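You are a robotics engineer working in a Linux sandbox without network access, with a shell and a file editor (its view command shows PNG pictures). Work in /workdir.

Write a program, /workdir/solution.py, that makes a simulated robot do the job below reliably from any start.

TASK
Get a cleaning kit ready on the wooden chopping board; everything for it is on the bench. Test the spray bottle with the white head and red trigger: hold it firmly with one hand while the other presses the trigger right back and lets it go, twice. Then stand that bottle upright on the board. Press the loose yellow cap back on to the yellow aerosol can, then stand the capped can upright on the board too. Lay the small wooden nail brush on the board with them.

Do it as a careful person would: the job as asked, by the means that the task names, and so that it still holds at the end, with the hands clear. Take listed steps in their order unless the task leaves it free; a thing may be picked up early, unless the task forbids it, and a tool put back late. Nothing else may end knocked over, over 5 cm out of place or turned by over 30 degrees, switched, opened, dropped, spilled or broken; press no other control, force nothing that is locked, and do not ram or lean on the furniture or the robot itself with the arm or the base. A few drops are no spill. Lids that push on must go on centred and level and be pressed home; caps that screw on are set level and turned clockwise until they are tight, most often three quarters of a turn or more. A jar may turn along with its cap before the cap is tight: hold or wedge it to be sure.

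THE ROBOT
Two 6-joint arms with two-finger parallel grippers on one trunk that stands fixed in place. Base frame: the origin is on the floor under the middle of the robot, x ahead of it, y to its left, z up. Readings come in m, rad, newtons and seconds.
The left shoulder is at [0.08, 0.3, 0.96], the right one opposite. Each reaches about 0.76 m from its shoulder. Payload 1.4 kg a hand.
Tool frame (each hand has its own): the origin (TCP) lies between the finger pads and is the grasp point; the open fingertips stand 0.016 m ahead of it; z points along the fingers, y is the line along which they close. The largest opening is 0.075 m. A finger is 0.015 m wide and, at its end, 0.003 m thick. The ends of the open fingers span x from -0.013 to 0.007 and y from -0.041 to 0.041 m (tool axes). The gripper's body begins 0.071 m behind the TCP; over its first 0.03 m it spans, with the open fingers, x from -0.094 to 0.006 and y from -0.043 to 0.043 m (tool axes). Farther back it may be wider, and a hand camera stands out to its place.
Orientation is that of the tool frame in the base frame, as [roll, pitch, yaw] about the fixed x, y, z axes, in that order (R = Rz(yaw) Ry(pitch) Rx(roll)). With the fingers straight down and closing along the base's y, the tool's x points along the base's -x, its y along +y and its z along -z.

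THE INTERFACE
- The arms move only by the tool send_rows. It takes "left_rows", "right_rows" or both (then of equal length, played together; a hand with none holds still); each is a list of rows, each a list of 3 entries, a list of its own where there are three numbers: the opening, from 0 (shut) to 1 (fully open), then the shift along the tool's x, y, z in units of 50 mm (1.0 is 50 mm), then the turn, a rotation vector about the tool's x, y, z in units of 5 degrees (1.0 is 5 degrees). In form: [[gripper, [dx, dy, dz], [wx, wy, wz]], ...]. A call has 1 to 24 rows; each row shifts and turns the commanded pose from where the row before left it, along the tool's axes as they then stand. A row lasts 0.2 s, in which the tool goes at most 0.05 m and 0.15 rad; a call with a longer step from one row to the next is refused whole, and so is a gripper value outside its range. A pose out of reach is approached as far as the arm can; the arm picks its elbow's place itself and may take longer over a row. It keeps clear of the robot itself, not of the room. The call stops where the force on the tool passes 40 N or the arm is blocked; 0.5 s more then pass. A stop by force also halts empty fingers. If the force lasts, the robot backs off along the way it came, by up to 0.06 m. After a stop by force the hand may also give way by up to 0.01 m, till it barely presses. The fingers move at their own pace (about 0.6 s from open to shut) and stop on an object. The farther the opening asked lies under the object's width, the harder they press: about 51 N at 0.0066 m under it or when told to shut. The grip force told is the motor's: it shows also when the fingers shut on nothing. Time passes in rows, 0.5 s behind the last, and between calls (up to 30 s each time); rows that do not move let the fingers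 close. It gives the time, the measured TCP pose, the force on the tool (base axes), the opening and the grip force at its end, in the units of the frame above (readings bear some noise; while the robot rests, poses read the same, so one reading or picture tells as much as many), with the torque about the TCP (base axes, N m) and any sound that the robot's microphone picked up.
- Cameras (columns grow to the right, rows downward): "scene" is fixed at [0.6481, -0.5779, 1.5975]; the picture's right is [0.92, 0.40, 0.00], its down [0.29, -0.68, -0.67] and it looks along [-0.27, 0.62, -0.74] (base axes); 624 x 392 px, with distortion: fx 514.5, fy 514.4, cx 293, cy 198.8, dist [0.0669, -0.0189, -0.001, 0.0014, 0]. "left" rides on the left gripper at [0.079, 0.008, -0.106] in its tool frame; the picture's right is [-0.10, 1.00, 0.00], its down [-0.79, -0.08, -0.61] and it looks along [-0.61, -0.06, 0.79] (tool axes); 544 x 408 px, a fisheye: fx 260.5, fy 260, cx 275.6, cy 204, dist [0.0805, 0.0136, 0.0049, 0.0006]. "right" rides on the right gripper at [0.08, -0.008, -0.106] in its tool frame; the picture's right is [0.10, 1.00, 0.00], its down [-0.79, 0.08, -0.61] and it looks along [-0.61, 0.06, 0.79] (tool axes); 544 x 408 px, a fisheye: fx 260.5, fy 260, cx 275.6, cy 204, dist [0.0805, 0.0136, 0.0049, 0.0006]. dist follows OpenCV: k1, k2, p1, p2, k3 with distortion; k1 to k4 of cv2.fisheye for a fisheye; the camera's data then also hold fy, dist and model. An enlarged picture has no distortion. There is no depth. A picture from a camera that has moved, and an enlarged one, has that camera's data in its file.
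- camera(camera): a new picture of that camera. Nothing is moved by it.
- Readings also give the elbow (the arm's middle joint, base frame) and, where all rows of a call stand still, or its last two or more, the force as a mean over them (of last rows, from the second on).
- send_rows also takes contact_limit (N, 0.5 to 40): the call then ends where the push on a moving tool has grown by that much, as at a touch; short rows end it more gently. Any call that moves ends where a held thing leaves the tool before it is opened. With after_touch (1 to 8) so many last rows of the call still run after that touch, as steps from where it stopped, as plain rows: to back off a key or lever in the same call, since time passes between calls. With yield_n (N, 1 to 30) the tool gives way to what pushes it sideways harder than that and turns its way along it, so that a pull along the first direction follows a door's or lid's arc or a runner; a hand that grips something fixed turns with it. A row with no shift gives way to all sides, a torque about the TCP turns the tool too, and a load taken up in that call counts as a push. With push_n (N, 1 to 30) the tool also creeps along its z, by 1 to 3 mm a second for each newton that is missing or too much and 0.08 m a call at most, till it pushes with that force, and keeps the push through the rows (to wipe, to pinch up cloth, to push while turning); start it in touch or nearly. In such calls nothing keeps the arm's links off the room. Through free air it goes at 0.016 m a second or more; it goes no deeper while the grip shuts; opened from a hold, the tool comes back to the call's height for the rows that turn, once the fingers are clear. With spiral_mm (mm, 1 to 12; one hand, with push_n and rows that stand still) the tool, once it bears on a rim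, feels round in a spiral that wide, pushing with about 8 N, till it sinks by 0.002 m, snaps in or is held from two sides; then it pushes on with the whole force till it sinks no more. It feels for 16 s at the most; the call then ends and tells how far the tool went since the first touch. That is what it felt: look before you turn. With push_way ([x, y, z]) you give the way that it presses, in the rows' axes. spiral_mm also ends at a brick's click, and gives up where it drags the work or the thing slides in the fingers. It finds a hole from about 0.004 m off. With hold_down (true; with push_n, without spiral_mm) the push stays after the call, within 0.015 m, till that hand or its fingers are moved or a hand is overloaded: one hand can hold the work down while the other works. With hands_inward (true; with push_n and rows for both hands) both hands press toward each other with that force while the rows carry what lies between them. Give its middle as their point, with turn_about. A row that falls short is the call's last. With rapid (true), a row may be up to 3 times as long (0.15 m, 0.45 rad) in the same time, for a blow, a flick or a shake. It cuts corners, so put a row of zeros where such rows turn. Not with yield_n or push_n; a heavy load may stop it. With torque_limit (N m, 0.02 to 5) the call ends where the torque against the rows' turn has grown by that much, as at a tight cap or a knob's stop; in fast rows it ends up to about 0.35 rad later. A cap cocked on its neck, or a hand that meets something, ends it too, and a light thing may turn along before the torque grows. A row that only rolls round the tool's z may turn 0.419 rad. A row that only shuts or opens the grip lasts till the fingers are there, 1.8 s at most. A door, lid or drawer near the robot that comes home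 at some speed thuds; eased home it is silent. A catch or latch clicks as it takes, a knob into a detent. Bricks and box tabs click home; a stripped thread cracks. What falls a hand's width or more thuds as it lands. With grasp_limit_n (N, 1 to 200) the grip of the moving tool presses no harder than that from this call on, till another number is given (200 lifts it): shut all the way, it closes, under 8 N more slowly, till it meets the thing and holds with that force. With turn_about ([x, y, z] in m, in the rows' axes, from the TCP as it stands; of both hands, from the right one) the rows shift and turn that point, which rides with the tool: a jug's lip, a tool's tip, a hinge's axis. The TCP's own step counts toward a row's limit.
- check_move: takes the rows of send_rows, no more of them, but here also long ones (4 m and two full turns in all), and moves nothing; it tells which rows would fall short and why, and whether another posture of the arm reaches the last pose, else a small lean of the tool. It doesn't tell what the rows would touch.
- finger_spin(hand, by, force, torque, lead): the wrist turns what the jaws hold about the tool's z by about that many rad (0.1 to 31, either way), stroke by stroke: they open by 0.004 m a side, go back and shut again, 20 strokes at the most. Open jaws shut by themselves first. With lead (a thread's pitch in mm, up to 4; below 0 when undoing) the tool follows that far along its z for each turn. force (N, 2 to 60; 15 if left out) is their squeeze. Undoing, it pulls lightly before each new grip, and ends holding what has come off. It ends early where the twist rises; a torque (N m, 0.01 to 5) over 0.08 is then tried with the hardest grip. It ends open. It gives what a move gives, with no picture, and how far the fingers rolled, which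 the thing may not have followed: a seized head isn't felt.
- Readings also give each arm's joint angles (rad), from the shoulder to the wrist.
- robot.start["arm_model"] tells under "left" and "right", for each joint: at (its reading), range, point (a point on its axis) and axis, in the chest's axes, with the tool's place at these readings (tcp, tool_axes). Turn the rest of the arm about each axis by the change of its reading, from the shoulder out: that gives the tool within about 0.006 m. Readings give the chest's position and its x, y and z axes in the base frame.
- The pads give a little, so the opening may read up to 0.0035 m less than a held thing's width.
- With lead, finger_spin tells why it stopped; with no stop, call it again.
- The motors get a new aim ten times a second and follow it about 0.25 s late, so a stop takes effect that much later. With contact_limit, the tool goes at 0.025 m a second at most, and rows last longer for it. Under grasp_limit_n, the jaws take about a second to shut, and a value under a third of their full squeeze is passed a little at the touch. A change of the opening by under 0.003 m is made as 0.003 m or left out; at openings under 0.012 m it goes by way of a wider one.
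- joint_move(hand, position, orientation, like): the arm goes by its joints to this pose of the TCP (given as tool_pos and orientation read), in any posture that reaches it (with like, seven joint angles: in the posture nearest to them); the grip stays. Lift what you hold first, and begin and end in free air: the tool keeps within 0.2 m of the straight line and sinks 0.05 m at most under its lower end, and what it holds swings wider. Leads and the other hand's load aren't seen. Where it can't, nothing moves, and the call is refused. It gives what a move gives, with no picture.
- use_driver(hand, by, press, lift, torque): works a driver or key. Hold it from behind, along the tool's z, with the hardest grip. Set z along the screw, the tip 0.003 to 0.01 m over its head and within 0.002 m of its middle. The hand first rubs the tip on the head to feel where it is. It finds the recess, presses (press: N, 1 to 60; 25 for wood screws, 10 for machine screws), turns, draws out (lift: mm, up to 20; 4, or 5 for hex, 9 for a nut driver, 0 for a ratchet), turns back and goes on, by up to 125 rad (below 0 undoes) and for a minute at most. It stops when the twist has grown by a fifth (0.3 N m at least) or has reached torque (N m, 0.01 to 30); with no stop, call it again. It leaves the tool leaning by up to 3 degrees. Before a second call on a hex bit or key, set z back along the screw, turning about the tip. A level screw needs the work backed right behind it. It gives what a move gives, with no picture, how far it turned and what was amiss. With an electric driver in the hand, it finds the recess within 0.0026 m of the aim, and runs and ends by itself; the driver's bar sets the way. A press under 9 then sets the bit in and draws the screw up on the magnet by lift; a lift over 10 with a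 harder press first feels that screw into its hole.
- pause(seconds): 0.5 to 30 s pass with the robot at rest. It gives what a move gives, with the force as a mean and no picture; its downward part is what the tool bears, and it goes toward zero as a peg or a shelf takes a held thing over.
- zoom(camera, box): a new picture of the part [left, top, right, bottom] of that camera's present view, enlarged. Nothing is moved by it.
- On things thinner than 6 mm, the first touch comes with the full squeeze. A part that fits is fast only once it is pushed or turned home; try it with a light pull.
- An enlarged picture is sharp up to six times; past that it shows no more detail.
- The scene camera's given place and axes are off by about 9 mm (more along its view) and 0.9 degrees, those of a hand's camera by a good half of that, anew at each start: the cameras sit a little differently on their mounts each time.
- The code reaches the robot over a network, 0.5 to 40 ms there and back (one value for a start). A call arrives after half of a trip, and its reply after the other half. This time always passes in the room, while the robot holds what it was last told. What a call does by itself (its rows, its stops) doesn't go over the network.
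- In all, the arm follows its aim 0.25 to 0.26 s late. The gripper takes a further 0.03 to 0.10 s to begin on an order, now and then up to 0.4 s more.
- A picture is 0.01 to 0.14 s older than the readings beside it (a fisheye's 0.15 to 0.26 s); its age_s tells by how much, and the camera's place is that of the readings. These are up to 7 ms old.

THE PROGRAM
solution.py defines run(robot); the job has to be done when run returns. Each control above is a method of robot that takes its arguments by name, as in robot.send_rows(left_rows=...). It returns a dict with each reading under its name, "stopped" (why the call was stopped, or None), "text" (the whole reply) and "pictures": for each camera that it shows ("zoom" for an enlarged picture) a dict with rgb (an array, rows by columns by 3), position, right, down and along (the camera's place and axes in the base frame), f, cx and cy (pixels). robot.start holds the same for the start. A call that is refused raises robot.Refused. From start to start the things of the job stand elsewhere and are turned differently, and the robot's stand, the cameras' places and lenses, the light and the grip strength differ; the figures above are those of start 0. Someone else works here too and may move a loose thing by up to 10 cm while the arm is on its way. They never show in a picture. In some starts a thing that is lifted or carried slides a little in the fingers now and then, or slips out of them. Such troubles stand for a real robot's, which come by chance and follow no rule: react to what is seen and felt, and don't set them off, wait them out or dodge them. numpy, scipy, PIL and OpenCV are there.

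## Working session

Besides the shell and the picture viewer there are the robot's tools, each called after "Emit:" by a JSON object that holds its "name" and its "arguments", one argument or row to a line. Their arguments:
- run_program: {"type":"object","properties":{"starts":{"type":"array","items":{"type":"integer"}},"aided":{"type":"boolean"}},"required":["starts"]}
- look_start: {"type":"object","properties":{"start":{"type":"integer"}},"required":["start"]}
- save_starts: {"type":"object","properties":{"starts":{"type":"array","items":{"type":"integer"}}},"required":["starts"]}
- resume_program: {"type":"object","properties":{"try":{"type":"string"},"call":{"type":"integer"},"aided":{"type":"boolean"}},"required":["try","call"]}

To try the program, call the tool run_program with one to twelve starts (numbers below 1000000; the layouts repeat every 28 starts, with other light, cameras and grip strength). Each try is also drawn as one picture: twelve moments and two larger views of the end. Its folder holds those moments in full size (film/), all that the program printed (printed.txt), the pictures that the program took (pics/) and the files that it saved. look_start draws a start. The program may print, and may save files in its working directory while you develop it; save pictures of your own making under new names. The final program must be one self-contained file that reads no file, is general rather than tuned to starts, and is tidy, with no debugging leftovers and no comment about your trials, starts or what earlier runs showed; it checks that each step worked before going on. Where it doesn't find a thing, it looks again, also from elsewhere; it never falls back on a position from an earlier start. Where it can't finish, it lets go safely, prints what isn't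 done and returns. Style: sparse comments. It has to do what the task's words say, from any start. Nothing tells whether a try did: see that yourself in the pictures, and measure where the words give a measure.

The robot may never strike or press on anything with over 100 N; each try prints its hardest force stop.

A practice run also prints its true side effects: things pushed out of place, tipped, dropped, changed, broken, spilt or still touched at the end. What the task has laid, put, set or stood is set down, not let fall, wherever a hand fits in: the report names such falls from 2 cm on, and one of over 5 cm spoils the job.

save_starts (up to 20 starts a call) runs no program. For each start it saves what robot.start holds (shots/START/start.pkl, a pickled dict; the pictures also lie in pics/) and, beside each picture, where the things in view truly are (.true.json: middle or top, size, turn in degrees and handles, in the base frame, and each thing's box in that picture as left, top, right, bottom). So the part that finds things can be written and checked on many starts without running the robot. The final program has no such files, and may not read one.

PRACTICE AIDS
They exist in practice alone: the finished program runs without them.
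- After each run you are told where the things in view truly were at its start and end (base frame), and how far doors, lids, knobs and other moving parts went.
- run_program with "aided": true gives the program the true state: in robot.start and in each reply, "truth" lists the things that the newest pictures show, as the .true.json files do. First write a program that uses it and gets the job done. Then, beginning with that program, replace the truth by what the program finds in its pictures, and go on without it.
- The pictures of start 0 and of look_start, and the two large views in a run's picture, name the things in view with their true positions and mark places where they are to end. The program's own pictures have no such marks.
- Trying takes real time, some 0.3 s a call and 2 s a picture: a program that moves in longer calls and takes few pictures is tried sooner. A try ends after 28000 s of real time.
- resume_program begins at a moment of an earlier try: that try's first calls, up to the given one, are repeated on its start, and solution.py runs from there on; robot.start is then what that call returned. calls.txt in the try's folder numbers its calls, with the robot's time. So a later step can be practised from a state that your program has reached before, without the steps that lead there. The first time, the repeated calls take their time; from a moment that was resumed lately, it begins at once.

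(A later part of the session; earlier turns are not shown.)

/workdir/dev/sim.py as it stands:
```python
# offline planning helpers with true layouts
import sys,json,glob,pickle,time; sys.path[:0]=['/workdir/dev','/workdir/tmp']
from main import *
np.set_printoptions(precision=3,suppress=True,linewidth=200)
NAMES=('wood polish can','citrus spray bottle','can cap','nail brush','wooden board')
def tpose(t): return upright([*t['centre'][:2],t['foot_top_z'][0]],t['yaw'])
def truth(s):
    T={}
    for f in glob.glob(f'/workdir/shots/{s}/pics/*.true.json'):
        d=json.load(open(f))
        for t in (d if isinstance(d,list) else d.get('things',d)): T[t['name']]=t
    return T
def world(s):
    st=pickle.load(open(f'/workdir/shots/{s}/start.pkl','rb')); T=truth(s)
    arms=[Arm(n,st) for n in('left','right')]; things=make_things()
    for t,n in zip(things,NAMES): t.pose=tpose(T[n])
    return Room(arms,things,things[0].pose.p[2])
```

```bash
cd /workdir && cat src/e_eyes.py
```

```text
# ---------------------------------------------------------------- seeing

CELL = .005
SUPPORTED = .42

# How far a thing may lie from where it is expected: shifts in m, turns in rad.
STANDING = [.005, .005, .0015, .003, .003, .08]
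IN_HAND = [.005, .005, .007, .05, .05, .06]
ROUGHLY = [.02, .02, .003, .003, .003, .4]

# How far from an outline its edges are sought, round by round.
WIDE = (.02, .012, .008, .006)
NARROW = (.006, .006)


def level_grid(low, high, z):
    x, y = (np.arange(a, b + CELL / 2, CELL) for a, b in zip(low[:2], high[:2]))
    return np.stack(np.meshgrid(x, y, z, indexing="ij"), axis=-1)[:, :, 0]


def with_tint(colour, shades):
    weights, least, most = COLOURS[colour]
    return np.concatenate([shades, np.clip(shades @ np.float32(weights), least, most)[..., None]], axis=-1)


class Sight:
    """A view as it shows one thing: whatever else may stand before that thing is blanked out."""

    def __init__(self, view, things=(), thing=None, within=np.inf):
        self.view = view
        self.shades = np.log(cv2.GaussianBlur(np.float32(view.rgb), (0, 0), .8) + 40) - view.arm.cast
        mask = np.zeros(view.rgb.shape[:2], np.uint8)
        if thing and thing.parts[-1].colour in ("wood", "brown"):
            mask = cv2.erode(np.uint8(self.shades[..., 0] - self.shades[..., 2] < .1), np.ones((3, 3)))
        others = [(other.pose(other.shell), np.zeros(1)) for other in things
                  if other is not thing and other.pose and not other.flat]
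        around = unit(np.array(list(product((-1, 0, 1), repeat=3))))
        for centres, radii in view.solids + others:
            points = (centres[:, None] + radii[:, None, None] * around).reshape(-1, 3)
            points = points[view.pose.local(points)[:, 2] > .025]
            if len(points) and np.linalg.norm(points - view.pose.p, axis=1).min() < within:
                cv2.fillConvexPoly(mask, cv2.convexHull(np.int32(view.project(points))), 1)
        self.shades[cv2.dilate(mask, np.ones((5, 5))) > 0] = np.nan

    def sample(self, pixels):
        if not pixels.size:
            return np.zeros((*pixels.shape[:2], 3))
        return cv2.remap(self.shades, np.float32(pixels), None, cv2.INTER_LINEAR, borderValue=[np.nan] * 3)

    def layer(self, grid, colour="any"):
        return with_tint(colour, self.sample(self.view.project(grid)))

    def crossings(self, thing, pose, offsets):
        """Lines across a thing's outline: their middles and directions, and the evidence for an edge along them."""
        points, normals, colours = thing.outline(pose, self.view.pose.p)
        pixels = self.view.project(points[:, None] + offsets[:, None] * normals[:, None])
        step = np.gradient(pixels, axis=1)
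        inner, outer = (self.sample(pixels + side * (.7 * step + unit(step))) for side in (-1, 1))
        evidence = np.zeros(pixels.shape[:2])
        for colour in set(colours):
            change = with_tint(colour, inner[colours == colour]) - with_tint(colour, outer[colours == colour])
            contrast = np.linalg.norm(change[..., :3] @ (np.eye(3) - .2), axis=-1)
            evidence[colours == colour] = np.log1p(contrast / .025) + np.arcsinh(change[..., 3] / .15)
        seen = np.isfinite(evidence[:, len(offsets) // 2]) & (np.isfinite(evidence).mean(axis=1) > .6)
        evidence = evidence[seen]
        return points[seen], normals[seen], np.nan_to_num(evidence - np.nanmean(evidence, axis=1, keepdims=True))


class Fit:
    """A thing's outline drawn on to the edges in pictures, each of which may be a little shifted or blurred."""

    def __init__(self, thing, expected, sights, spread, pivot=None, reaches=WIDE):
        self.pose, moved = expected, np.zeros(6)
        pivot = expected(thing.middle) if pivot is None else pivot
        for reach in reaches:
            offsets = np.linspace(-reach, reach, 41)
            by_pose, by_sight, spreads, evidence = [], [], [spread], []
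            for sight in sights:
                points, normals, along = sight.crossings(thing, self.pose, offsets)
                by_pose.append(np.c_[normals, np.cross(points - pivot, normals)])
                by_sight.append(np.c_[normals, np.ones(len(points))])
                spreads.append(.0003 + np.linalg.norm(pivot - sight.view.pose.p) * np.array([.004, .004, .004, .001]))
                evidence.append(along)
            J, evidence = np.c_[np.vstack(by_pose), block_diag(*by_sight)], np.vstack(evidence)
            prior, odds, change = np.concatenate(spreads) ** -2., np.exp(1.5 * evidence), np.zeros(J.shape[1])
            for blur in np.geomspace(.3, .12, 8) * reach:
                apart = offsets - (J @ change)[:, None]
                pull = odds * np.exp(-.5 * (apart / blur) ** 2) * reach / blur / 50
                weight = .15 / blur ** 2 * J.T / (pull.sum(axis=1) + 1 + .3 * odds.mean(axis=1))
                covariance = np.linalg.inv(.7 * weight * pull.sum(axis=1) @ J + np.diag(prior))
                change += covariance @ (weight @ (pull * apart).sum(axis=1)
                                        - prior * (change + np.pad(moved, (0, len(change) - 6))))
            moved += change[:6]
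            self.pose = Pose(pivot + moved[:3], turn(moved[3:])) @ Pose(-pivot) @ expected
        self.lines = len(evidence)
        found = np.tanh((evidence * (np.abs(apart) < .0012)).sum(axis=1) / 3)
        overall, normals = found.sum() / (self.lines + 15), J[:, :3]
        weakest = eigvalsh(normals.T * found @ normals + 5 * overall * np.eye(3), normals.T @ normals + 5 * np.eye(3))[0]
        self.support = (overall + weakest) / 2
        self.both = overall, weakest
        self.doubt = np.sqrt(eigvalsh(covariance[:3, :3])[-1])


def slopes(sights, grid, colour="any"):
    """How shades and tint change along a level grid's two axes, as far as the pictures agree on it."""
    layers = np.stack(np.gradient([sight.layer(grid, colour) for sight in sights], .5, axis=(1, 2)), axis=-1)
    return np.nansum(np.clip(layers, -.3, .3), axis=0) / (np.isfinite(layers).sum(axis=0) + .3)


def colour_scores(thing, sights, ground, yaws):
    """High where all pictures show a thing's colours inside its level sections, but not around them."""
    window = level_grid([-.085] * 2, [.085] * 2, 0)
    scores = np.zeros((len(yaws), *ground.shape[:2]))
    levels = [(part, z) for part in thing.parts if part.colour in TELLING
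              for z in np.arange(part.z[0] + .006, part.z[-1], .03)]
    for part, z in levels:
        layers = np.ma.masked_invalid([sight.layer(ground + z * Z, part.colour)[..., 3] for sight in sights])
        layers -= np.ma.median(layers, axis=(1, 2), keepdims=True)
        layer = np.clip(layers.mean(axis=0) - layers.std(axis=0), 0, .4).filled(0)
        for score, yaw in zip(scores, yaws):
            x, y, _ = np.moveaxis(upright([0, 0, 0], yaw).local(window), -1, 0)
            gap = part.level_distance(x, y, z)
            inner, outer = gap < 0, np.abs(gap - .02) < .015
            score += cv2.filter2D(layer, -1, inner / inner.sum() - 1.3 * outer / outer.sum())
    return scores


def rim_scores(thing, sights, ground, yaws):
    """High where edges run all round the top of a flat thing."""
    window = level_grid([-.165] * 2, [.165] * 2, 0)
    scores = np.zeros((len(yaws), *ground.shape[:2]))
    size = thing.shell.max(axis=0)
    slope = slopes(sights, ground + size * Z, thing.parts[0].top)[..., 3, :]
    for (score, yaw), axis, side in product(zip(scores, yaws), (0, 1), (1, -1)):
        pose = upright([0, 0, 0], yaw)
        local = side * pose.local(window)
        beside = np.abs(local[..., 1 - axis]) < size[1 - axis]
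        narrow, broad = (beside * np.exp(-((local - size)[..., axis] / width) ** 2) for width in (.005, .02))
        votes = np.tanh(-side * slope @ pose.R[:2, axis] / .12)
        score += np.tanh(cv2.filter2D(votes, -1, narrow / narrow.sum() - broad / broad.sum()) / .25)
    return scores


def front_edge(ground, slope):
    """The line beyond which the bench's lit top begins, as a pose with its x pointing on to it."""
    votes, choices = np.tanh(slope[..., 1, 0] / .2).ravel(), []
    for yaw in np.arange(-19, 19, .5):
        profile = np.bincount(np.int32(upright([0, 0, 0], yaw).local(ground)[..., 0].ravel() / CELL), votes)
        profile = gaussian_filter(profile, .8) - np.roll(gaussian_filter(profile, 2), -4)
        choices.append((profile.max(), yaw, (profile.argmax() + .5) * CELL))
    _, yaw, depth = max(choices)
    return upright([0, 0, 0], yaw) @ Pose(depth * X)


class Eyes:
    """Keeps the room's things where the hands' cameras show them."""

    def __init__(self, body, room):
        self.body, self.room = body, room
        self.ground = self.edge = self.clutter = None

    def survey(self):
        room, views = self.room, self.body.survey()
        x, _, z = self.body.landmarks.cloud.T
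        room.bench = z[(np.exp(-((z[:, None] - z) / .004) ** 2) @ (x < 1.1)).argmax()]
        self.ground = level_grid([.25, -.7], [.95, .7], room.bench)
        for arm in self.body.arms:
            shades = np.array([Sight(view).layer(self.ground[40:100]) for view in views if view.arm is arm])
            arm.cast += np.nanmedian(shades[..., :3] - shades[..., 1:2], axis=(0, 1, 2)) - BENCH_HUE
        self.edge = front_edge(self.ground, slopes([Sight(view) for view in views], self.ground))
        found = [thing for thing in room.things if self.search(thing, views)]
        room.bench = np.median([room.bench] + [thing.pose.p[2] for thing in found])
        slope = slopes([Sight(view, room.things) for view in views], self.ground)
        self.clutter = gaussian_filter(np.clip(np.abs(slope).max(axis=(2, 3)) / .04 - 1, 0, 1), 5)

    def bare_spots(self):
        """Places well within the bench's edge, and how much shows around each besides bare wood."""
        depth = self.edge.local(self.ground[::2, ::2])[..., 0]
        within = (depth > .05) & (depth < .25)
        return self.room.resting(self.ground[::2, ::2][within]), self.clutter[::2, ::2][within]

    def sights(self, thing, views):
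        return [Sight(view, self.room.things, thing,
                      np.linalg.norm(thing.pose(thing.middle) - view.pose.p) if thing.pose else np.inf) for view in views]

    def accept(self, thing, fit):
        arm = self.room.holder(thing)
        thing.pose, thing.doubt = fit.pose, fit.doubt
        if arm:
            arm.grasp = arm.pose.inverse() @ thing.pose
        else:
            thing.pose = upright(fit.pose(thing.middle) - thing.middle, fit.pose.yaw)

    def search(self, thing, views, radius=np.inf, needed=SUPPORTED):
        """Looks for a thing on the bench and the board, all over or round its last place."""
        ground = self.ground if thing.flat else self.room.resting(self.ground)
        reach = np.min([np.linalg.norm(ground - arm.base.p, axis=-1) for arm in self.body.arms], axis=0)
        allowed = (self.edge.local(ground)[..., 0] > 0) & (reach < .75)
        if thing.pose:
            allowed &= np.linalg.norm((ground - thing.pose.p)[..., :2], axis=-1) < radius
        sights, yaws = self.sights(thing, views), np.arange(0, thing.period or 1, 4 if thing.flat else 15)
        scores = (rim_scores if thing.flat else colour_scores)(thing, sights[-16:], ground, yaws) * allowed
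        peaks = np.argwhere((scores == maximum_filter(scores, 7, mode="wrap")) & (scores > max(.6 * scores.max(), .1)))
        choices = []
        for i, j, k in peaks[np.argsort(-scores[tuple(peaks.T)])[:5]]:
            fit = Fit(thing, upright(ground[j, k], yaws[i]), sights, ROUGHLY)
            if fit.support > needed and fit.lines > 50:
                choices.append((scores[i, j, k] * fit.support ** 2, fit))
        if choices:
            self.accept(thing, max(choices, key=lambda choice: choice[0])[1])
        return bool(choices)

    def track(self, thing, views):
        arm, sights = self.room.holder(thing), self.sights(thing, views)
        spread, pivot = (IN_HAND, arm.pose.p) if arm else (STANDING, None)
        fits = [Fit(thing, thing.pose, sights, spread, pivot, NARROW)]
        fits += [Fit(thing, thing.pose @ Pose(-slide * Z), sights, spread, pivot)
                 for slide in (np.arange(0, .6 * thing.middle[2], .018) if arm else [0])]
        return max(fits, key=lambda fit: fit.support + .02 * (fit is fits[0]))

    def observe(self, *things, arms=None):
        """Measures these things closely, and notices if another has left its place."""
        views = [self.body.look(arm) for arm in arms or self.body.arms]
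        close = [self.body.enlarge(view, np.vstack([t.pose(t.shell) for t in things])) for view in views if things]
        for thing in things:
            fit, thing.doubt = self.track(thing, close), np.inf
            if fit.support > SUPPORTED:
                self.accept(thing, fit)
            elif not self.room.holder(thing):
                self.search(thing, views, .14)
        for thing in self.room.things:
            if thing.pose and thing not in things and not self.room.holder(thing):
                fit = self.track(thing, views)
                if fit.lines > 50 and fit.support < .28:
                    self.search(thing, views, .14, .55)
        return views
```

```bash
cd /workdir && cat src/f_job.py
```

```text
# ---------------------------------------------------------------- the job

STAND_OFF = .075
HOVER = .025
BOTTLE_HOLD = Pose([-.01, 0, .102], pointing(0, 11))
PINCH = Pose([.0075, 0, .191], pointing(-104, -20)).back(.008)  # one finger before the trigger, one behind the collar
LOOKOUTS = [(.34, .23, .27), (.32, .13, .3), (.39, .36, .27), (.3, .3, .18)]


def facing(arm, hold, spot, skew=0.0):
    """The upright pose on a spot at which a hand with this hold points away from its shoulder."""
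    return upright(spot, bearing(spot - arm.base.p) + skew + 90 - bearing(hold.R[:, 1]))


def risk(gap):
    return np.exp(-np.asarray(gap) / .01)


class Job:
    """Each step starts from the room as it is, so it can be taken up again after a setback."""

    def __init__(self, robot):
        self.body = Body(robot)
        self.left, self.right = self.body.arms
        self.can, self.bottle, self.cap, self.brush, self.board = things = make_things()
        self.room = Room(self.body.arms, list(things))
        self.eyes = Eyes(self.body, self.room)
        self.sprays = self.setbacks = 0

    def steps(self):
        return [("find the things", self.find_things),
                ("test the spray bottle", self.test_bottle),
                ("stand the bottle on the board", lambda: self.put_on_board(self.bottle, self.can, self.brush)),
                ("press the cap on to the can", self.cap_can),
                ("stand the can on the board", lambda: self.put_on_board(self.can, self.brush)),
                ("lay the nail brush on the board", lambda: self.put_on_board(self.brush)),
                ("check the kit with the hands clear", self.check_kit)]

    def persist(self, step, tries=8):
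        for self.setbacks in range(tries):
            try:
                if self.setbacks:
                    self.recover()
                return step()
            except Unfinished as setback:
                if self.setbacks == tries - 1:
                    raise
                print(f"Trying again: {setback}.")

    def recover(self):
        for arm in self.body.arms:
            if arm.near and not arm.held:
                self.let_go(arm)
        self.look_for_missing()

    def give_up(self):
        for arm in self.body.arms:
            with suppress(Unfinished):
                if arm.held:
                    self.put_back(arm)
                elif arm.near:
                    self.let_go(arm)

    # ------------------------------------------------------------ looking

    def find_things(self):
        if not self.body.landmarks:
            self.eyes.survey()
        self.look_for_missing()

    def watch(self, arm, thing, lookout=0):
        """Draws an idle hand back to where its camera sees a thing below the fingers."""
        point = thing.pose(thing.middle) if thing.pose else np.array([.55, 0, self.room.bench])
        for lower in np.arange(0, .13, .02):
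            place = LOOKOUTS[lookout] * np.array([1, arm.side, 1]) + (self.room.bench - lower) * Z
            down = np.degrees(np.arctan2((place - point)[2], np.hypot(*(place - point)[:2]) + .13))
            tool = Pose(place, pointing(np.clip(bearing(point - place), -65, 65), down + 16))
            if arm.slack(arm.posture(tool)) > .08:
                break
        self.go(arm, tool, watchful=False)

    def look_for_missing(self):
        for thing in self.room.things:
            views, idle = [], [arm for arm in self.body.arms if not arm.held]
            for lookout in range(len(LOOKOUTS)):
                if thing.doubt < .004:
                    break
                for arm in idle:
                    with suppress(Unfinished):
                        self.watch(arm, thing, lookout)
                views += self.eyes.observe(thing) if thing.pose else self.eyes.observe()
                if thing.doubt > .004 and not self.room.holder(thing):
                    self.eyes.search(thing, views, np.inf if lookout > 1 else .14)
            if thing.doubt == np.inf:
                raise Unfinished(f"the {thing.name} can't be found")

    def confirm(self, *things, within=.012, needed=True, arms=None):
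        """Looks, and breaks the step off if one of these isn't seen or if anything has moved."""
        before = [(thing, thing.pose) for thing in self.room.things]
        self.eyes.observe(*things, arms=arms)
        for thing, pose in before:
            distance, angle = (pose @ Pose(thing.middle)).gap(thing.pose @ Pose(thing.middle))
            if distance > within or angle > (.2 if thing.period else np.inf):
                raise Unfinished(f"the {thing.name} has moved")
            if needed and thing in things and thing.doubt > .004:
                raise Unfinished(f"the {thing.name} isn't seen well")

    # ------------------------------------------------------------ moving about

    def go(self, arm, goal, watchful=True):
        path = self.room.route(arm, goal)
        if path is None:
            raise Unfinished(f"the {arm.name} arm finds no free way")
        gone = np.cumsum(np.linalg.norm(np.diff(chain(arm.base, path)[0][-1], axis=0), axis=1))
        legs = int(gone[-1] / .16 * watchful) + 1
        stops = [0, *np.searchsorted(gone, gone[-1] * np.arange(1, legs) / legs) + 1, len(path)]
        for first, last in zip(stops, stops[1:]):
            if first:
                self.confirm(*filter(None, [arm.held]), needed=False)
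            stopped = self.body.follow({arm: path[first:last + 1]}, .1 if arm.held else .16, rest=1)
            self.body.relax(arm)
            if stopped or arm.pose.gap(arm.forward(path[:last + 1][-1]))[0] > .03:
                raise Unfinished(f"the {arm.name} arm didn't get where it was sent")

    def other(self, arm):
        return self.left if arm is self.right else self.right

    # ------------------------------------------------------------ taking and putting

    def holds(self, thing, arm):
        """Poses of the tool on a thing, each with a penalty."""
        place, outward = thing.pose.p, bearing(thing.pose.p - arm.base.p)
        if thing is self.bottle:
            return [(thing.pose @ upright([0, 0, 0], skew) @ BOTTLE_HOLD, abs(skew) / 50) for skew in range(-24, 25, 8)]
        if thing is self.brush:
            return [(thing.pose @ Pose(.027 * Z, turn(X * np.radians(lean)) @ pointing(end + skew, dip)),
                     abs(skew) / 60 + abs(lean) / 40 + abs(dip - 62) / 200) for end, skew, lean, dip in
                    product((0, 180), range(-30, 31, 10), range(-20, 21, 10), (85, 72, 62, 54, 47))]
        height, dips = (.027, (56, 50, 64, 45, 41)) if thing is self.cap else (.135, (22, 32, 12))
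        return [(Pose(place + height * Z, pointing(outward + skew, dip)).back(-.003), abs(skew) / 300 + rank / 20)
                for skew in range(-60, 61, 15) for rank, dip in enumerate(dips)]

    def best_hold(self, thing):
        """A hold that is free to come at, and with which the thing can be brought where it goes."""
        destination = self.can.pose.p + .26 * Z if thing is self.cap else self.board.pose.p + .05 * Z
        choices = []
        for arm in self.body.arms if thing in (self.can, self.brush) else [self.right]:
            for tool, penalty in self.holds(thing, arm):
                path = np.array([arm.posture(tool.back(d)) for d in np.linspace(0, STAND_OFF, 5)])
                slack = min(arm.slack(path).min(), arm.slack(arm.posture(tool.moved(.05 * Z))))
                if slack < .03:
                    continue
                gap = self.room.clearances(arm, path, FULL_OPENING, (thing, self.other(arm)))[1:].min()
                if gap > .002:
                    hold = thing.pose.inverse() @ tool
                    penalty += min(risk(arm.slack(arm.posture(facing(arm, hold, destination) @ hold)) / 10), 2)
                    penalty += ((arm is self.left) != (thing is self.brush)) + risk(gap) + risk(slack / 10)
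                    choices.append((penalty + .1 * self.setbacks * self.room.random.random(), arm, hold))
        if not choices:
            raise Unfinished(f"no hand can get at the {thing.name}")
        return min(choices, key=lambda choice: choice[0])[1:]

    def take(self, thing):
        body, arm = self.body, self.room.holder(thing)
        if arm and np.linalg.norm(arm.grasp.inverse().p - arm.gripped_at) > thing.leeway:
            self.put_back(arm)
        if self.room.holder(thing):
            return arm
        arm, hold = self.best_hold(thing)
        self.watch(self.other(arm), thing)
        self.go(arm, (thing.pose @ hold).back(STAND_OFF))
        self.confirm(thing)
        arm.near, tool = thing, thing.pose @ hold
        body.straight(arm, tool.back(.045), tool)
        body.settle(arm, tool, .003)
        self.confirm(thing, within=.007, arms=[arm])
        body.grip(arm, 0, thing.squeeze)
        if abs(arm.width - thing.width) > .007:
            raise Unfinished(f"the fingers missed the {thing.name}")
        arm.hold(thing)
        body.bear(arm, thing.weight)
        body.straight(arm, tool.moved(HOVER * Z), rest=1)
        self.confirm(thing, within=.007)
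        body.weigh(arm)
        return arm

    def set_down(self, arm, place):
        thing = arm.held
        self.go(arm, arm.bringing(place.moved(HOVER * Z)))
        self.confirm(thing, within=.02, needed=False)
        self.lower(arm, place)
        self.confirm(thing, within=.02)

    def put_back(self, arm):
        pose = arm.held.pose
        self.lower(arm, upright(self.room.resting(pose(arm.held.middle)), pose.yaw))

    def lower(self, arm, place):
        height = np.clip((arm.held.pose.p - place.p)[2], 0, .012)
        self.body.straight(arm, arm.bringing(place.moved(height * Z)), arm.bringing(place), speed=.03)
        self.body.bear(arm, -1.5)
        self.let_go(arm)

    def let_go(self, arm):
        """Takes the strain off, opens, and draws the fingers away from the thing they are at."""
        thing, arm.held = arm.near, None
        self.body.bear(arm, 0)
        self.body.grip(arm, thing.opening)
        self.body.straight(arm, arm.pose.back(STAND_OFF).moved(.005 * Z))
        if arm.opening < 1:
            self.body.grip(arm, FULL_OPENING)
        arm.near = None
        if not self.room.holder(thing):
            foot = self.can.pose(CAP_SEAT * Z) if thing is self.cap and self.cap_offset() < .02 else None
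            thing.pose = upright(self.room.resting(thing.pose(thing.middle)) if foot is None else foot, thing.pose.yaw)
            thing.doubt = np.inf

    def placing_costs(self, thing, arm, hold, options, ignore):
        """For places on the board (x, y and the hand's skew): the thing's poses, their costs, and the room taken."""
        poses = [facing(arm, hold, self.room.resting(self.board.pose([x, y, 0])), skew) for x, y, skew in options]
        postures = np.array([[arm.posture(step) for step in (tool, tool.back(STAND_OFF), tool.moved(HOVER * Z))]
                             for pose in poses for tool in [pose @ hold]])
        cost = risk(np.maximum(arm.slack(postures).min(axis=1) - .05, -.1) / 4)
        cost += risk([2 * self.rim_gap(thing, pose) - .016 for pose in poses])
        centres, radii = arm.balls(postures, thing.opening, loaded=False)
        centres = np.concatenate([centres.reshape(len(poses), -1, 3), [pose(thing.shell) for pose in poses]], axis=1)
        radii = np.pad(np.tile(radii, 3), (0, len(thing.shell)))
        for standing in self.room.things:
            if standing not in (*ignore, self.board):
                cost += risk((standing.distance(centres) - radii).min(axis=1))
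        cost += [4 * pose.gap(thing.pose)[0] ** 2 for pose in poses] + (options[:, 2] / 200) ** 2
        return poses, cost, centres, radii

    def board_place(self, arm, later):
        """A place for the held thing that leaves room for later ones and the hands that bring them."""
        jobs = [(arm.held, arm, arm.grasp.inverse())] + [(thing, *self.best_hold(thing)) for thing in later]
        best = np.zeros((len(jobs), 3))
        for spread, count in ((1, 100), (.4, 50), (.15, 40)):
            options = best[:, None] + spread * self.room.random.uniform(-1, 1, (len(jobs), count, 3)) * [.095, .055, 45]
            options[:, 0] = best
            total, laid = 0, []
            for axis, (thing, hand, hold) in enumerate(jobs):
                poses, cost, centres, radii = self.placing_costs(thing, hand, hold, options[axis], [arm.held, *later])
                total = np.expand_dims(total, axis) + cost
                for earlier_axis, (earlier, places) in enumerate(laid):
                    gaps = [(earlier.distance(centres, place) - radii).min(axis=1) for place in places]
                    total = total + np.expand_dims(risk(gaps), [i for i in range(axis) if i != earlier_axis])
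                laid.append((thing, poses))
            choice = np.unravel_index(total.argmin(), total.shape)
            best = options[range(len(jobs)), choice]
        return laid[0][1][choice[0]]

    def rim_gap(self, thing, pose):
        """How far inside the board's edge the foot of a thing stays."""
        foot = self.board.pose.local(pose(thing.parts[0].rings[0]))
        return (self.board.shell.max(axis=0) - np.abs(foot))[:, :2].min()

    def on_board(self, thing):
        return not self.room.holder(thing) and self.rim_gap(thing, thing.pose) > .005

    def put_on_board(self, thing, *later):
        if not self.on_board(thing):
            arm = self.take(thing)
            self.watch(self.other(arm), self.board)
            self.confirm(self.board)
            self.set_down(arm, self.board_place(arm, later))
        if not self.on_board(thing):
            raise Unfinished(f"the {thing.name} stands too near the board's edge")

    # ------------------------------------------------------------ the spray bottle

    def testing_place(self):
        """Where both hands reach the bottle with ease, close above the board."""
        tools = [(self.right, BOTTLE_HOLD), (self.left, PINCH), (self.left, PINCH.back(STAND_OFF))]

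        def merit(place):
            slack = min(arm.slack(arm.posture(place @ tool)) for arm, tool in tools)
            return min(slack, .25) + min(self.rim_gap(self.bottle, place), .03)

        return max((upright([x, y, self.room.bench + BOARD_TOP + HOVER], yaw) for x, y, yaw in
                    product(np.arange(.44, .66, .03), np.arange(-.1, .2, .03), range(30, 81, 10))), key=merit)

    def make_way(self):
        """Stands the can aside, out of the bottle's way and where it can be capped."""
        arm, can = self.right, self.can
        tools = [place @ BOTTLE_HOLD for place in
                 (self.bottle.pose, self.testing_place(), facing(arm, BOTTLE_HOLD, self.board.pose.p))]
        stops = [arm.posture(tool) for tool in (tools[0].back(.1), *tools)]
        swept = np.vstack([between(a, b, .1) for a, b in zip(stops, stops[1:])]
                          + [arm.posture(min(self.holds(self.cap, arm), key=lambda hold: hold[1])[0])])
        centres, radii = arm.balls(swept, FULL_OPENING, loaded=False)

        def cost(spot):
            place, reach = upright(spot), np.hypot(*(spot - arm.base.p)[:2])
            gaps = [(can.distance(centres, place) - radii).min(), .49 - reach, reach - .33]
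            gaps += [thing.distance(place(can.shell)).min() - .01 for thing in self.room.things if thing is not can]
            return risk(gaps).sum() + np.linalg.norm(spot - can.pose.p)

        if self.room.holder(can) or cost(can.pose.p) > .3:
            spots, clutter = self.eyes.bare_spots()
            spot = spots[np.argmin([cost(spot) for spot in spots] + clutter)]
            arm = self.take(can)
            self.set_down(arm, facing(arm, arm.grasp.inverse(), spot))

    def test_bottle(self):
        body, bottle, presser = self.body, self.bottle, self.left
        if not self.room.holder(bottle):
            self.make_way()
        holder, place = self.take(bottle), self.testing_place()
        if bottle.pose.gap(place)[0] > .015:
            self.go(holder, holder.bringing(place))
            self.confirm(bottle)
        self.go(presser, (bottle.pose @ PINCH).back(STAND_OFF))
        self.confirm(bottle, arms=[presser])
        presser.near, tool = bottle, bottle.pose @ PINCH
        body.straight(presser, tool.back(.03))
        body.settle(presser, tool.back(.03), .002)
        body.straight(presser, tool, speed=.03)
        body.settle(presser, tool, .003)
        while self.sprays < 2:
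            body.heard = ""
            body.grip(presser, 0)
            if not (.045 < presser.width < .059 and "click" in body.heard):
                raise Unfinished("the trigger didn't go right back")
            body.grip(presser, FULL_OPENING)
            self.sprays += 1
        self.let_go(presser)

    # ------------------------------------------------------------ the cap

    def cap_offset(self):
        return np.linalg.norm(self.cap.pose.p - self.can.pose(CAP_SEAT * Z))

    def cap_can(self):
        self.body.heard = ""
        if self.room.holder(self.cap) or self.cap_offset() > .008:
            self.seat_cap()
        if "snap" not in self.body.heard:
            self.press_home(self.right)
        if "snap" not in self.body.heard:
            raise Unfinished("the cap didn't snap on")
        self.room.things.remove(self.cap)
        self.can.build(CAPPED_CAN)

    def seat_cap(self):
        body, can, cap = self.body, self.can, self.cap
        arm = self.take(cap)

        def over_can(height):
            return arm.bringing(facing(arm, arm.grasp.inverse(), can.pose(height * Z)))

        self.watch(self.other(arm), can)
        self.go(arm, over_can(.252))
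        self.confirm(can, cap, within=.008)
        body.straight(arm, over_can(.228), speed=.03)
        body.settle(arm, over_can(.228), .0015)
        self.confirm(can, cap, within=.008)
        body.straight(arm, over_can(CAP_SEAT), speed=.02)
        body.bear(arm, -4)
        self.let_go(arm)
        self.eyes.observe(can, cap)

    def press_home(self, arm):
        if self.cap.doubt > .004 or self.cap_offset() > .008:
            raise Unfinished("the cap doesn't sit on the can")
        body, top = self.body, self.cap.pose(.04 * Z)
        for dip in range(70, 20, -3):
            tool = Pose(top, pointing(bearing(top - arm.base.p), dip)) @ Pose(-FINGERTIP)
            if arm.slack(arm.posture(tool.moved(.02 * Z))) > .15:
                break
        body.grip(arm, 0)
        self.go(arm, tool.moved(.02 * Z))
        body.straight(arm, tool.moved(.006 * Z), speed=.03)
        body.settle(arm, tool.moved(.006 * Z), .003)
        body.straight(arm, tool.moved(-.004 * Z), speed=.02)
        body.bear(arm, -2)
        touch, q = arm.pose.p, arm.q
        for force in range(5, 39, 3):
            stopped = body.bear(arm, -force, q, rows=2)
            if stopped or "snap" in body.heard or np.hypot(*(arm.pose.p - touch)[:2]) > .008:
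                break
        body.bear(arm, 0, q, rows=6)
        body.straight(arm, tool.moved(.02 * Z), tool.moved(.02 * Z).back(.04))
        body.grip(arm, FULL_OPENING)

    def check_kit(self):
        kit = self.bottle, self.can, self.brush
        for thing in kit:
            self.put_on_board(thing)
        for arm in self.body.arms:
            self.watch(arm, self.board)
        self.confirm(self.board)


def run(robot):
    job = Job(robot)
    steps = job.steps()
    for done, (_, step) in enumerate(steps):
        try:
            job.persist(step)
        except (Unfinished, robot.Refused) as reason:
            job.give_up()
            print(f"Stopped because {reason}. Not done: {'; '.join(name for name, _ in steps[done:])}.")
            return
    print("The cleaning kit is ready on the board.")
```

```bash
cd /workdir && cat dev/diag.py dev/sol_diag.py dev/show.py dev/ed.py dev/py; ls dev runs | head -120
```

```text
# runs the real Job, logs fits against the truth, and stores a snapshot at each look
import sys,os,pickle,time,glob; sys.path[:0]=['/workdir/dev','/workdir/tmp']
import main,harness
from main import *
NAMES={'can':'wood polish can','spray bottle':'citrus spray bottle','cap':'can cap','nail brush':'nail brush','board':'wooden board'}
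LISTS=('BOTTLE','CAN','CAP','CAPPED_CAN','BRUSH','BOARD')
class P(pickle.Pickler):
    def persistent_id(s,o):
        if isinstance(o,list):
            for n in LISTS:
                if o is getattr(main,n): return ('parts',n)
        if isinstance(o,Landmarks): return ('land',)
        if isinstance(o,harness.Rec): return ('robot',)
        if isinstance(o,np.ndarray):
            if o.ndim==3 and id(o) in RGB and RGB[id(o)][1]==o[::50,::50].sum(): return ('rgb',RGB[id(o)][0])
            if o.ndim==2 and o.shape[1]==128 and S['step']: return ('none',)
            if o is S['J'].eyes.ground: return ('ground',o[0,0,2])
def load(d,name,robot=None):
    class U(pickle.Unpickler):
        def persistent_load(s,i):
            if i[0]=='parts': return getattr(main,i[1])
            if i[0]=='land':
                if d not in LAND: LAND[d]=pickle.load(open(d+'/land.pkl','rb'))
                return LAND[d]
            if i[0]=='ground': return level_grid([.25,-.7],[.95,.7],i[1])
            if i[0]=='rgb': return np.ascontiguousarray(cv2.imread(f'{d}/v{i[1]}.png')[...,::-1])
            return robot
    return U(open(f'{d}/{name}','rb')).load()
RGB={}; S={}; LAND={}
def err(t,T):
    T=T.get(NAMES[t.name])
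    if not T or not t.pose: return ''
    h={'can':.1093,'spray bottle':.0995,'cap':.02,'nail brush':.017,'board':.011}[t.name]
    e=(t.pose(h*Z)-T['centre'])*1e3
    return f"e[{e[0]:.0f} {e[1]:.0f} {e[2]:.0f}]"+(f" y{wrap(t.pose.yaw-T['yaw'],t.period):.0f}" if t.period else '')+(f" tilt {t.pose.tilt:.0f}/{T.get('tilt',0)}" if t.pose.tilt>.5 or T.get('tilt') else '')
def snap(**k):
    r=S['r']; P(open(f's{r.n:04d}.pkl','wb')).dump(dict(J=S['J'],T=dict(r.truth),step=S['step'],**k))
def patch(cls,name):
    def deco(f):
        old=getattr(cls,name); setattr(cls,name,lambda *a,**k:f(old,*a,**k))
    return deco
def install():
    def note(v,cam):
        RGB[id(v.rgb)]=(f"{S['r'].n:03d}_{cam}",v.rgb[::50,::50].sum()); S['views'].append(v); cv2.imwrite(f"v{RGB[id(v.rgb)][0]}.png",v.rgb[...,::-1]); return v
    @patch(Body,'look')
    def _(old,s,arm): return note(old(s,arm),arm.name)
    @patch(Body,'enlarge')
    def _(old,s,view,*a,**k):
        v=old(s,view,*a,**k); S['close'].append(v)
        if v is not view: note(v,'zoom'); S['views'].pop()
        return v
    @patch(Eyes,'track')
    def _(old,s,t,views):
        f=old(s,t,views); S['fits'][t.name]=f; return f
    @patch(Eyes,'search')
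    def _(old,s,t,views,*a,**k):
        b=t.pose; r=old(s,t,views,*a,**k); print('      search',t.name,a,r,(t.pose.p-b.p if b else t.pose.p).round(3) if r else '',err(t,S['r'].truth)); return r
    @patch(Eyes,'survey')
    def _(old,s):
        S.update(views=[],close=[],fits={})
        try: old(s)
        finally: pickle.dump(s.body.landmarks,open('land.pkl','wb')); snap(views=S['views'],close=[],targets=[],before={})
        print('  bench',round(s.room.bench,4),'cloud',len(s.body.landmarks.cloud),'edge',s.edge.local(s.room.things[1].pose.p)[0].round(3) if s.room.things[1].pose else None)
    @patch(Eyes,'observe')
    def _(old,s,*ts,**k):
        S.update(views=[],close=[],fits={}); before={t.name:t.pose for t in s.room.things}; r=old(s,*ts,**k); R=S['r']
        f=sys._getframe(2); where=[]
        while f and f.f_code.co_name not in('persist','<lambda>','go_on'): where.append(f.f_code.co_name); f=f.f_back
        line=f"  {R.n} {'<'.join(w for w in where if w!='confirm')}:"
        for t in s.room.things:
            F=S['fits'].get(t.name)
            if t in ts: line+=f" | {t.name.upper()}{'*' if s.room.holder(t) else ''} s{F.support:.2f} n{F.lines} d{t.doubt*1e3:.1f} m{np.linalg.norm(t.pose(t.middle)-before[t.name](t.middle))*1e3:.0f} {err(t,R.truth)}"
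        line+='  ('+' '.join(f"{t.name[-3:]} {F.support:.2f}/{F.lines}" for t in s.room.things for F in [S['fits'].get(t.name)] if F and t not in ts)+')'
        print(line); snap(views=S['views'],close=S['close'],targets=[t.name for t in ts],before=before,fits=S['fits'],where=where); return r
def go_on(r,J,first=0):
    S.update(r=r,J=J); install(); steps=J.steps()
    for i,(name,step) in list(enumerate(steps))[first:]:
        print('==',name,r.n,r.t); S['step']=i
        try: J.persist(step)
        except (Unfinished,r.Refused) as e:
            print('GAVE UP',e); J.give_up(); return
    print('DONE',r.n,r.t)
@harness.wrap
def run(r): go_on(r,Job(r))
def resume(d,n):
    @harness.wrap
    def run(r):
        r.n=n; s=load('/workdir/runs/'+d,f's{n:04d}.pkl',r); pickle.dump(s['J'].body.landmarks,open('land.pkl','wb')); go_on(r,s['J'],s['step'])
    return run
import sys; sys.path.insert(0,'/workdir/dev')
from diag import run
# show.py thing size run:n ...   draws the fit (green) and the expectation (red) on the pictures of a look
from diag import *
from mont import mont
from pd import draw
np.set_printoptions(precision=3,suppress=True,linewidth=200)
from sim import tpose
def get(J,name): return next(t for t in (J.can,J.bottle,J.cap,J.brush,J.board) if name in t.name)
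def rundir(r): return r if '/' in r else sorted(glob.glob(f'/workdir/runs/{r}' if '_' in r else f'/workdir/runs/*_start{r}'))[-1]
def state(a):
    r,n=a.split(':'); s=load(rundir(r),f's{int(n):04d}.pkl'); J=s['J']; s['after']={t.name:t.pose for t in J.room.things}
    for t in J.room.things: t.pose=s['before'].get(t.name,t.pose)
    return s,J
if __name__=='__main__':
    ims=[];L=[]; size=int(sys.argv[2])
    for a in sys.argv[3:]:
        s,J=state(a); t=get(J,sys.argv[1]); vs=s['close'] if t.name in s['targets'] else s['views']
        f=J.eyes.track(t,vs)
        for g in J.eyes.sights(t,vs): ims.append(draw(g,t,f.pose,size,border=40,more=[t.pose])); L.append(f'{a} {f.support:.2f}')
    mont(ims,min(len(ims),1700//size),'tmp/m0.png',L)
def sub(f,*pairs):
    f='/workdir/'+f; s=open(f).read()
    for a,b in pairs:
        if isinstance(a,tuple):
            i=s.index(a[0]); j=s.index(a[1],i) if a[1] else len(s); s=s[:i]+b+s[j:]
        else:
            assert a in s,(f,a); s=s.replace(a,b)
    open(f,'w').write(s)
#!/bin/bash
cd /workdir; rm -f tmp/m0.png; cat src/*.py > dev/main.py.$$; cmp -s dev/main.py.$$ dev/main.py || mv dev/main.py.$$ dev/main.py; rm -f dev/main.py.$$; PYTHONPATH=/workdir/dev:/workdir/tmp:$PYTHONPATH exec python "$@"
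dev:
__pycache__
ba.py
build.sh
calls.py
data.py
diag.py
ed.py
evaltrack.py
evaltrack2.py
exp.py
fake.py
fk
harness.py
lib.py
lost.py
lost2.py
main.py
pd.py
py
search.py
shape.py
show.py
sim.py
sol_diag.py
sol_stub.py
stub.py
track.py
viz.py
zs.py

runs:
002_start1
004_start10
005_start10
006_start3
006_start4
007_start4
008_start4
009_start4
010_start4
011_start4
012_start28
012_start29
012_start30
012_start31
012_start33
012_start34
012_start35
012_start36
012_start37
012_start38
012_start40
012_start42
013_start30
014_start29
015_start35
016_start56
016_start57
017_start56
017_start57
018_start58
018_start59
018_start60
018_start61
018_start62
018_start63
018_start64
018_start65
018_start66
018_start67
018_start68
018_start69
019_start60
```

```bash
cd /workdir && for s in 58 66 67 68 60 62; do echo "== $s"; grep -n "CAP\*\|seat_cap\|Trying" runs/018_start$s/out.txt | cut -c1-200; done; cat dev/harness.py
```

```text
== 58
33:  131 go<take<seat_cap<cap_can:  (can 0.36/60 tle 0.60/382 cap 0.67/98 ush 0.71/106 ard 0.75/216)
34:  136 take<seat_cap<cap_can: | CAP s0.89 n167 d1.8 m1 e[-1 1 1]  (can 0.55/101 tle 0.64/488 ush 0.81/105 ard 0.71/226)
35:  139 take<seat_cap<cap_can: | CAP s0.73 n74 d1.7 m1 e[-2 2 0]  (can 0.00/0 tle 0.66/288 ush 0.53/70 ard 0.43/85)
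36:  146 take<seat_cap<cap_can: | CAP* s0.65 n97 d1.6 m4 e[1 2 -3] tilt 7/0  (can 0.40/65 tle 0.62/627 ush 0.78/99 ard 0.61/200)
37:  152 go<seat_cap<cap_can: | CAP* s0.70 n105 d1.6 m2 e[2 2 -3] tilt 6/1  (can 0.49/194 tle 0.65/604 ush 0.39/12 ard 0.71/106)
38:  157 go<seat_cap<cap_can: | CAP* s0.74 n98 d1.6 m1 e[3 2 -4] tilt 4/3  (can 0.54/381 tle 0.57/312 ush 0.00/0 ard 0.72/89)
39:  162 seat_cap<cap_can: | CAN s0.71 n403 d1.7 m1 e[0 3 1] | CAP* s0.82 n120 d1.7 m0 e[4 3 -4] tilt 0/6  (tle 0.57/284 ush 0.00/0 ard 0.53/43)
40:  167 seat_cap<cap_can: | CAN s0.65 n359 d2.0 m1 e[-0 3 1] | CAP* s0.71 n84 d1.8 m1 e[5 2 -3] tilt 2/6  (tle 0.57/284 ush 0.00/0 ard 0.55/43)
42:  176 seat_cap<cap_can: | CAN s0.69 n280 d2.3 m0 e[-1 3 1] | CAP s0.16 n126 dinf m0 e[-17 2 4] tilt 0/32  (tle 0.58/284 ush 0.00/0 ard 0.53/43)
43:Trying again: the cap doesn't sit on the can.
56:Trying again: the cap can't be found.
69:Trying again: the cap can't be found.
82:Trying again: the cap can't be found.
95:Trying again: the cap can't be found.
108:Trying again: the cap can't be found.
121:Trying again: the cap can't be found.
== 66
32:  130 go<take<seat_cap<cap_can:  (can 0.45/81 tle 0.68/323 cap 0.67/100 ush 0.46/13 ard 0.89/298)
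33:  135 take<seat_cap<cap_can: | CAP s0.88 n167 d1.9 m0 e[-2 2 0]  (can 0.62/139 tle 0.69/547 ush 0.00/0 ard 0.86/245)
34:  138 take<seat_cap<cap_can: | CAP s0.79 n81 d1.7 m1 e[-3 1 0]  (can 0.00/0 tle 0.70/254 ush 0.00/0 ard 0.72/72)
36:  145 take<seat_cap<cap_can: | CAP* s0.75 n94 d1.7 m5 e[1 2 -4] tilt 6/0  (can 0.28/69 tle 0.71/545 ush 0.00/0 ard 0.84/213)
37:  151 go<seat_cap<cap_can: | CAP* s0.67 n106 d1.7 m1 e[2 2 -4] tilt 7/1  (can 0.59/241 tle 0.74/289 ush 0.00/0 ard 0.81/120)
38:  156 go<seat_cap<cap_can: | CAP* s0.61 n122 d1.8 m0 e[3 1 -5] tilt 5/3  (can 0.59/360 tle 0.74/289 ush 0.00/0 ard 0.76/85)
39:  161 seat_cap<cap_can: | CAN s0.75 n407 d1.8 m1 e[-0 2 -1] | CAP* s0.71 n106 d1.8 m0 e[3 2 -5] tilt 1/6  (tle 0.74/289 ush 0.00/0 ard 0.72/72)
40:  169 seat_cap<cap_can: | CAN s0.69 n364 d2.1 m0 e[-0 2 -1] | CAP* s0.63 n69 d2.0 m2 e[5 2 -4] tilt 2/7  (tle 0.74/289 ush 0.00/0 ard 0.73/73)
42:  178 seat_cap<cap_can: | CAN s0.76 n286 d2.4 m0 e[-1 2 -1] | CAP s0.27 n129 dinf m0 e[-14 11 3] tilt 0/29  (tle 0.73/289 ush 0.00/0 ard 0.71/73)
43:Trying again: the cap doesn't sit on the can.
56:Trying again: the cap can't be found.
69:Trying again: the cap can't be found.
82:Trying again: the cap can't be found.
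95:Trying again: the cap can't be found.
108:Trying again: the cap can't be found.
121:Trying again: the cap can't be found.
== 67
32:  129 go<take<seat_cap<cap_can:  (can 0.54/46 tle 0.60/520 cap 0.69/84 ush 0.47/62 ard 0.83/208)
33:  134 take<seat_cap<cap_can: | CAP s0.88 n166 d1.9 m1 e[-2 2 -1]  (can 0.58/174 tle 0.65/545 ush 0.59/47 ard 0.82/184)
34:  137 take<seat_cap<cap_can: | CAP s0.80 n82 d1.7 m0 e[-2 2 -1]  (can 0.00/0 tle 0.69/147 ush 0.00/0 ard 0.51/58)
35:  144 take<seat_cap<cap_can: | CAP* s0.81 n98 d1.6 m3 e[-2 2 -4] tilt 5/0  (can 0.35/86 tle 0.62/424 ush 0.66/29 ard 0.81/161)
36:  150 go<seat_cap<cap_can: | CAP* s0.79 n106 d1.6 m1 e[1 2 -4] tilt 4/1  (can 0.56/226 tle 0.66/273 ush 0.00/0 ard 0.77/97)
37:  155 go<seat_cap<cap_can: | CAP* s0.78 n101 d1.7 m1 e[2 2 -4] tilt 3/2  (can 0.51/400 tle 0.65/273 ush 0.00/0 ard 0.72/69)
38:  160 seat_cap<cap_can: | CAN s0.73 n409 d1.8 m1 e[0 2 -2] | CAP* s0.85 n123 d1.7 m0 e[3 2 -4] tilt 1/5  (tle 0.65/273 ush 0.00/0 ard 0.70/55)
39:  166 seat_cap<cap_can: | CAN s0.68 n364 d2.0 m0 e[0 3 -2] | CAP* s0.83 n86 d1.9 m1 e[3 3 -4] tilt 1/5  (tle 0.66/273 ush 0.00/0 ard 0.70/55)
40:  175 seat_cap<cap_can: | CAN s0.78 n283 d2.3 m1 e[-0 3 -2] | CAP s0.74 n119 d2.5 m3 e[3 2 -1] tilt 0/5  (tle 0.65/273 ush 0.00/0 ard 0.70/55)
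41:Trying again: the cap didn't snap on.
42:Trying again: the cap didn't snap on.
43:Trying again: the cap didn't snap on.
44:Trying again: the cap didn't snap on.
45:Trying again: the cap didn't snap on.
46:Trying again: the cap didn't snap on.
47:Trying again: the cap didn't snap on.
== 68
32:  128 go<take<seat_cap<cap_can:  (can 0.48/31 tle 0.69/354 cap 0.79/74 ush 0.57/29 ard 0.73/164)
33:  133 take<seat_cap<cap_can: | CAP s0.88 n136 d1.8 m1 e[-2 1 1]  (can 0.63/102 tle 0.65/541 ush 0.52/28 ard 0.73/145)
34:  136 take<seat_cap<cap_can: | CAP s0.76 n82 d1.7 m1 e[-1 0 2]  (can 0.00/0 tle 0.65/80 ush 0.54/26 ard 0.69/87)
35:  143 take<seat_cap<cap_can: | CAP* s0.75 n78 d1.6 m5 e[0 2 -3] tilt 7/1  (can 0.29/22 tle 0.65/353 ush 0.65/33 ard 0.72/134)
36:  149 go<seat_cap<cap_can: | CAP* s0.70 n83 d1.6 m2 e[0 1 -4] tilt 6/1  (can 0.63/196 tle 0.69/222 ush 0.00/0 ard 0.58/69)
37:  154 go<seat_cap<cap_can: | CAP* s0.69 n106 d1.6 m0 e[2 2 -3] tilt 4/4  (can 0.60/359 tle 0.68/223 ush 0.00/0 ard 0.51/33)
38:  159 seat_cap<cap_can: | CAN s0.73 n407 d1.7 m2 e[-1 2 -0] | CAP* s0.83 n119 d1.7 m0 e[2 2 -4] tilt 1/6  (tle 0.68/223 ush 0.00/0 ard 0.00/0)
39:  166 seat_cap<cap_can: | CAN s0.68 n363 d1.9 m1 e[-2 2 -1] | CAP* s0.72 n83 d1.8 m1 e[3 3 -4] tilt 2/6  (tle 0.68/223 ush 0.00/0 ard 0.00/0)
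41:  175 seat_cap<cap_can: | CAN s0.71 n273 d2.2 m0 e[-2 2 -0] | CAP s0.02 n122 dinf m0 e[14 2 3] tilt 0/30  (tle 0.68/223 ush 0.00/0 ard 0.00/0)
42:Trying again: the cap doesn't sit on the can.
55:Trying again: the cap can't be found.
68:Trying again: the cap can't be found.
81:Trying again: the cap can't be found.
94:Trying again: the cap can't be found.
107:Trying again: the cap can't be found.
120:Trying again: the cap can't be found.
== 60
32:  127 go<take<seat_cap<cap_can:  (can 0.40/64 tle 0.70/379 cap 0.65/99 ush 0.42/25 ard 0.83/242)
33:  132 take<seat_cap<cap_can: | CAP s0.87 n167 d1.8 m1 e[2 1 -0]  (can 0.62/235 tle 0.65/584 ush 0.36/28 ard 0.81/217)
34:  135 take<seat_cap<cap_can: | CAP s0.80 n81 d1.7 m1 e[2 2 -1]  (can 0.52/74 tle 0.60/263 ush 0.00/0 ard 0.59/82)
35:  142 take<seat_cap<cap_can: | CAP* s0.83 n93 d1.6 m1 e[1 3 -1] tilt 1/1  (can 0.56/139 tle 0.66/591 ush 0.00/0 ard 0.71/170)
36:  148 go<seat_cap<cap_can: | CAP* s0.79 n106 d1.6 m2 e[2 1 -1] tilt 1/0  (can 0.56/339 tle 0.66/456 ush 0.00/0 ard 0.77/113)
37:  153 seat_cap<cap_can: | CAN s0.76 n413 d1.7 m2 e[2 2 -2] | CAP* s0.86 n118 d1.7 m1 e[3 2 -2] tilt 1/0  (tle 0.74/274 ush 0.00/0 ard 0.73/78)
38:  158 seat_cap<cap_can: | CAN s0.72 n371 d1.9 m1 e[2 1 -2] | CAP* s0.81 n82 d1.9 m1 e[4 2 -2] tilt 1/0  (tle 0.73/274 ush 0.00/0 ard 0.70/74)
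39:  167 seat_cap<cap_can: | CAN s0.79 n285 d2.1 m1 e[3 2 -2] | CAP s0.87 n123 d2.2 m1 e[4 2 -2]  (tle 0.72/276 ush 0.00/0 ard 0.67/99)
== 62
32:  128 go<take<seat_cap<cap_can:  (can 0.50/65 tle 0.66/395 cap 0.70/107 ush 0.40/11 ard 0.84/157)
33:  133 take<seat_cap<cap_can: | CAP s0.88 n166 d1.9 m1 e[-2 -0 -1]  (can 0.59/231 tle 0.65/617 ush 0.00/0 ard 0.80/150)
34:  136 take<seat_cap<cap_can: | CAP s0.71 n72 d1.9 m1 e[-1 1 -1]  (can 0.61/67 tle 0.67/277 ush 0.00/0 ard 0.66/47)
35:  143 take<seat_cap<cap_can: | CAP* s0.75 n92 d1.7 m4 e[0 1 -4] tilt 6/1  (can 0.53/143 tle 0.61/611 ush 0.00/0 ard 0.79/130)
36:  149 go<seat_cap<cap_can: | CAP* s0.76 n107 d1.7 m3 e[2 1 -5] tilt 5/2  (can 0.59/345 tle 0.72/291 ush 0.00/0 ard 0.77/66)
37:  154 seat_cap<cap_can: | CAN s0.71 n409 d1.8 m2 e[1 2 -3] tilt 0/1 | CAP* s0.76 n122 d1.8 m3 e[2 2 -2] tilt 3/6  (tle 0.71/278 ush 0.00/0 ard 0.58/26)
38:  162 seat_cap<cap_can: | CAN s0.69 n369 d2.0 m0 e[1 2 -2] tilt 0/1 | CAP* s0.79 n87 d1.9 m2 e[2 3 -2] tilt 2/3  (tle 0.71/278 ush 0.00/0 ard 0.59/27)
39:  171 seat_cap<cap_can: | CAN s0.84 n287 d2.1 m1 e[1 2 -1] | CAP s0.87 n124 d2.2 m2 e[2 3 -2]  (tle 0.71/278 ush 0.00/0 ard 0.70/52)
import sys,pickle,time,io,traceback,contextlib,numpy as np
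np.set_printoptions(precision=4,suppress=True,linewidth=200)
class Rec:
    def __init__(s,robot,n=0): s.r=robot; s.n=n; s.start=robot.start; s.Refused=robot.Refused; s.truth={}; s.log=[]; s.note(robot.start); s.t=0
    def note(s,r):
        for t in r.get('truth',[]): s.truth[t['name']]=t
    def __getattr__(s,n):
        if n.startswith('__'): raise AttributeError(n)
        def f(**k):
            s.n+=1; r=getattr(s.r,n)(**k); s.note(r); s.t=r.get('t',s.t)
            s.log.append((s.n,n,k,{a:b for a,b in r.items() if a!='pictures'}))
            if n not in('camera','zoom'):
                extra=[l for l in r['text'].split('\n') if not l.startswith(('t:','left_','right_','chest')) and 'allow a turn' not in l]
                if extra: print('   !!',s.n,extra)
            return r
        return f
def save(obj,name):
    b=getattr(obj,'body',obj) if not isinstance(obj,dict) else obj['body']
    r=b.robot; b.robot=None
    try: pickle.dump(obj,open(name,'wb'))
    finally: b.robot=r
def wrap(fn):
    def run(robot):
        r=Rec(robot); t=time.time()
        with open('out.txt','w',buffering=1) as f, contextlib.redirect_stdout(f):
            try: fn(r)
            except Exception: traceback.print_exc(file=f); print('EXC',file=sys.__stdout__)
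            print('real',round(time.time()-t))
        pickle.dump(r.log,open('log.pkl','wb'))
        print(open('out.txt').read()[-150:])
    return run
```

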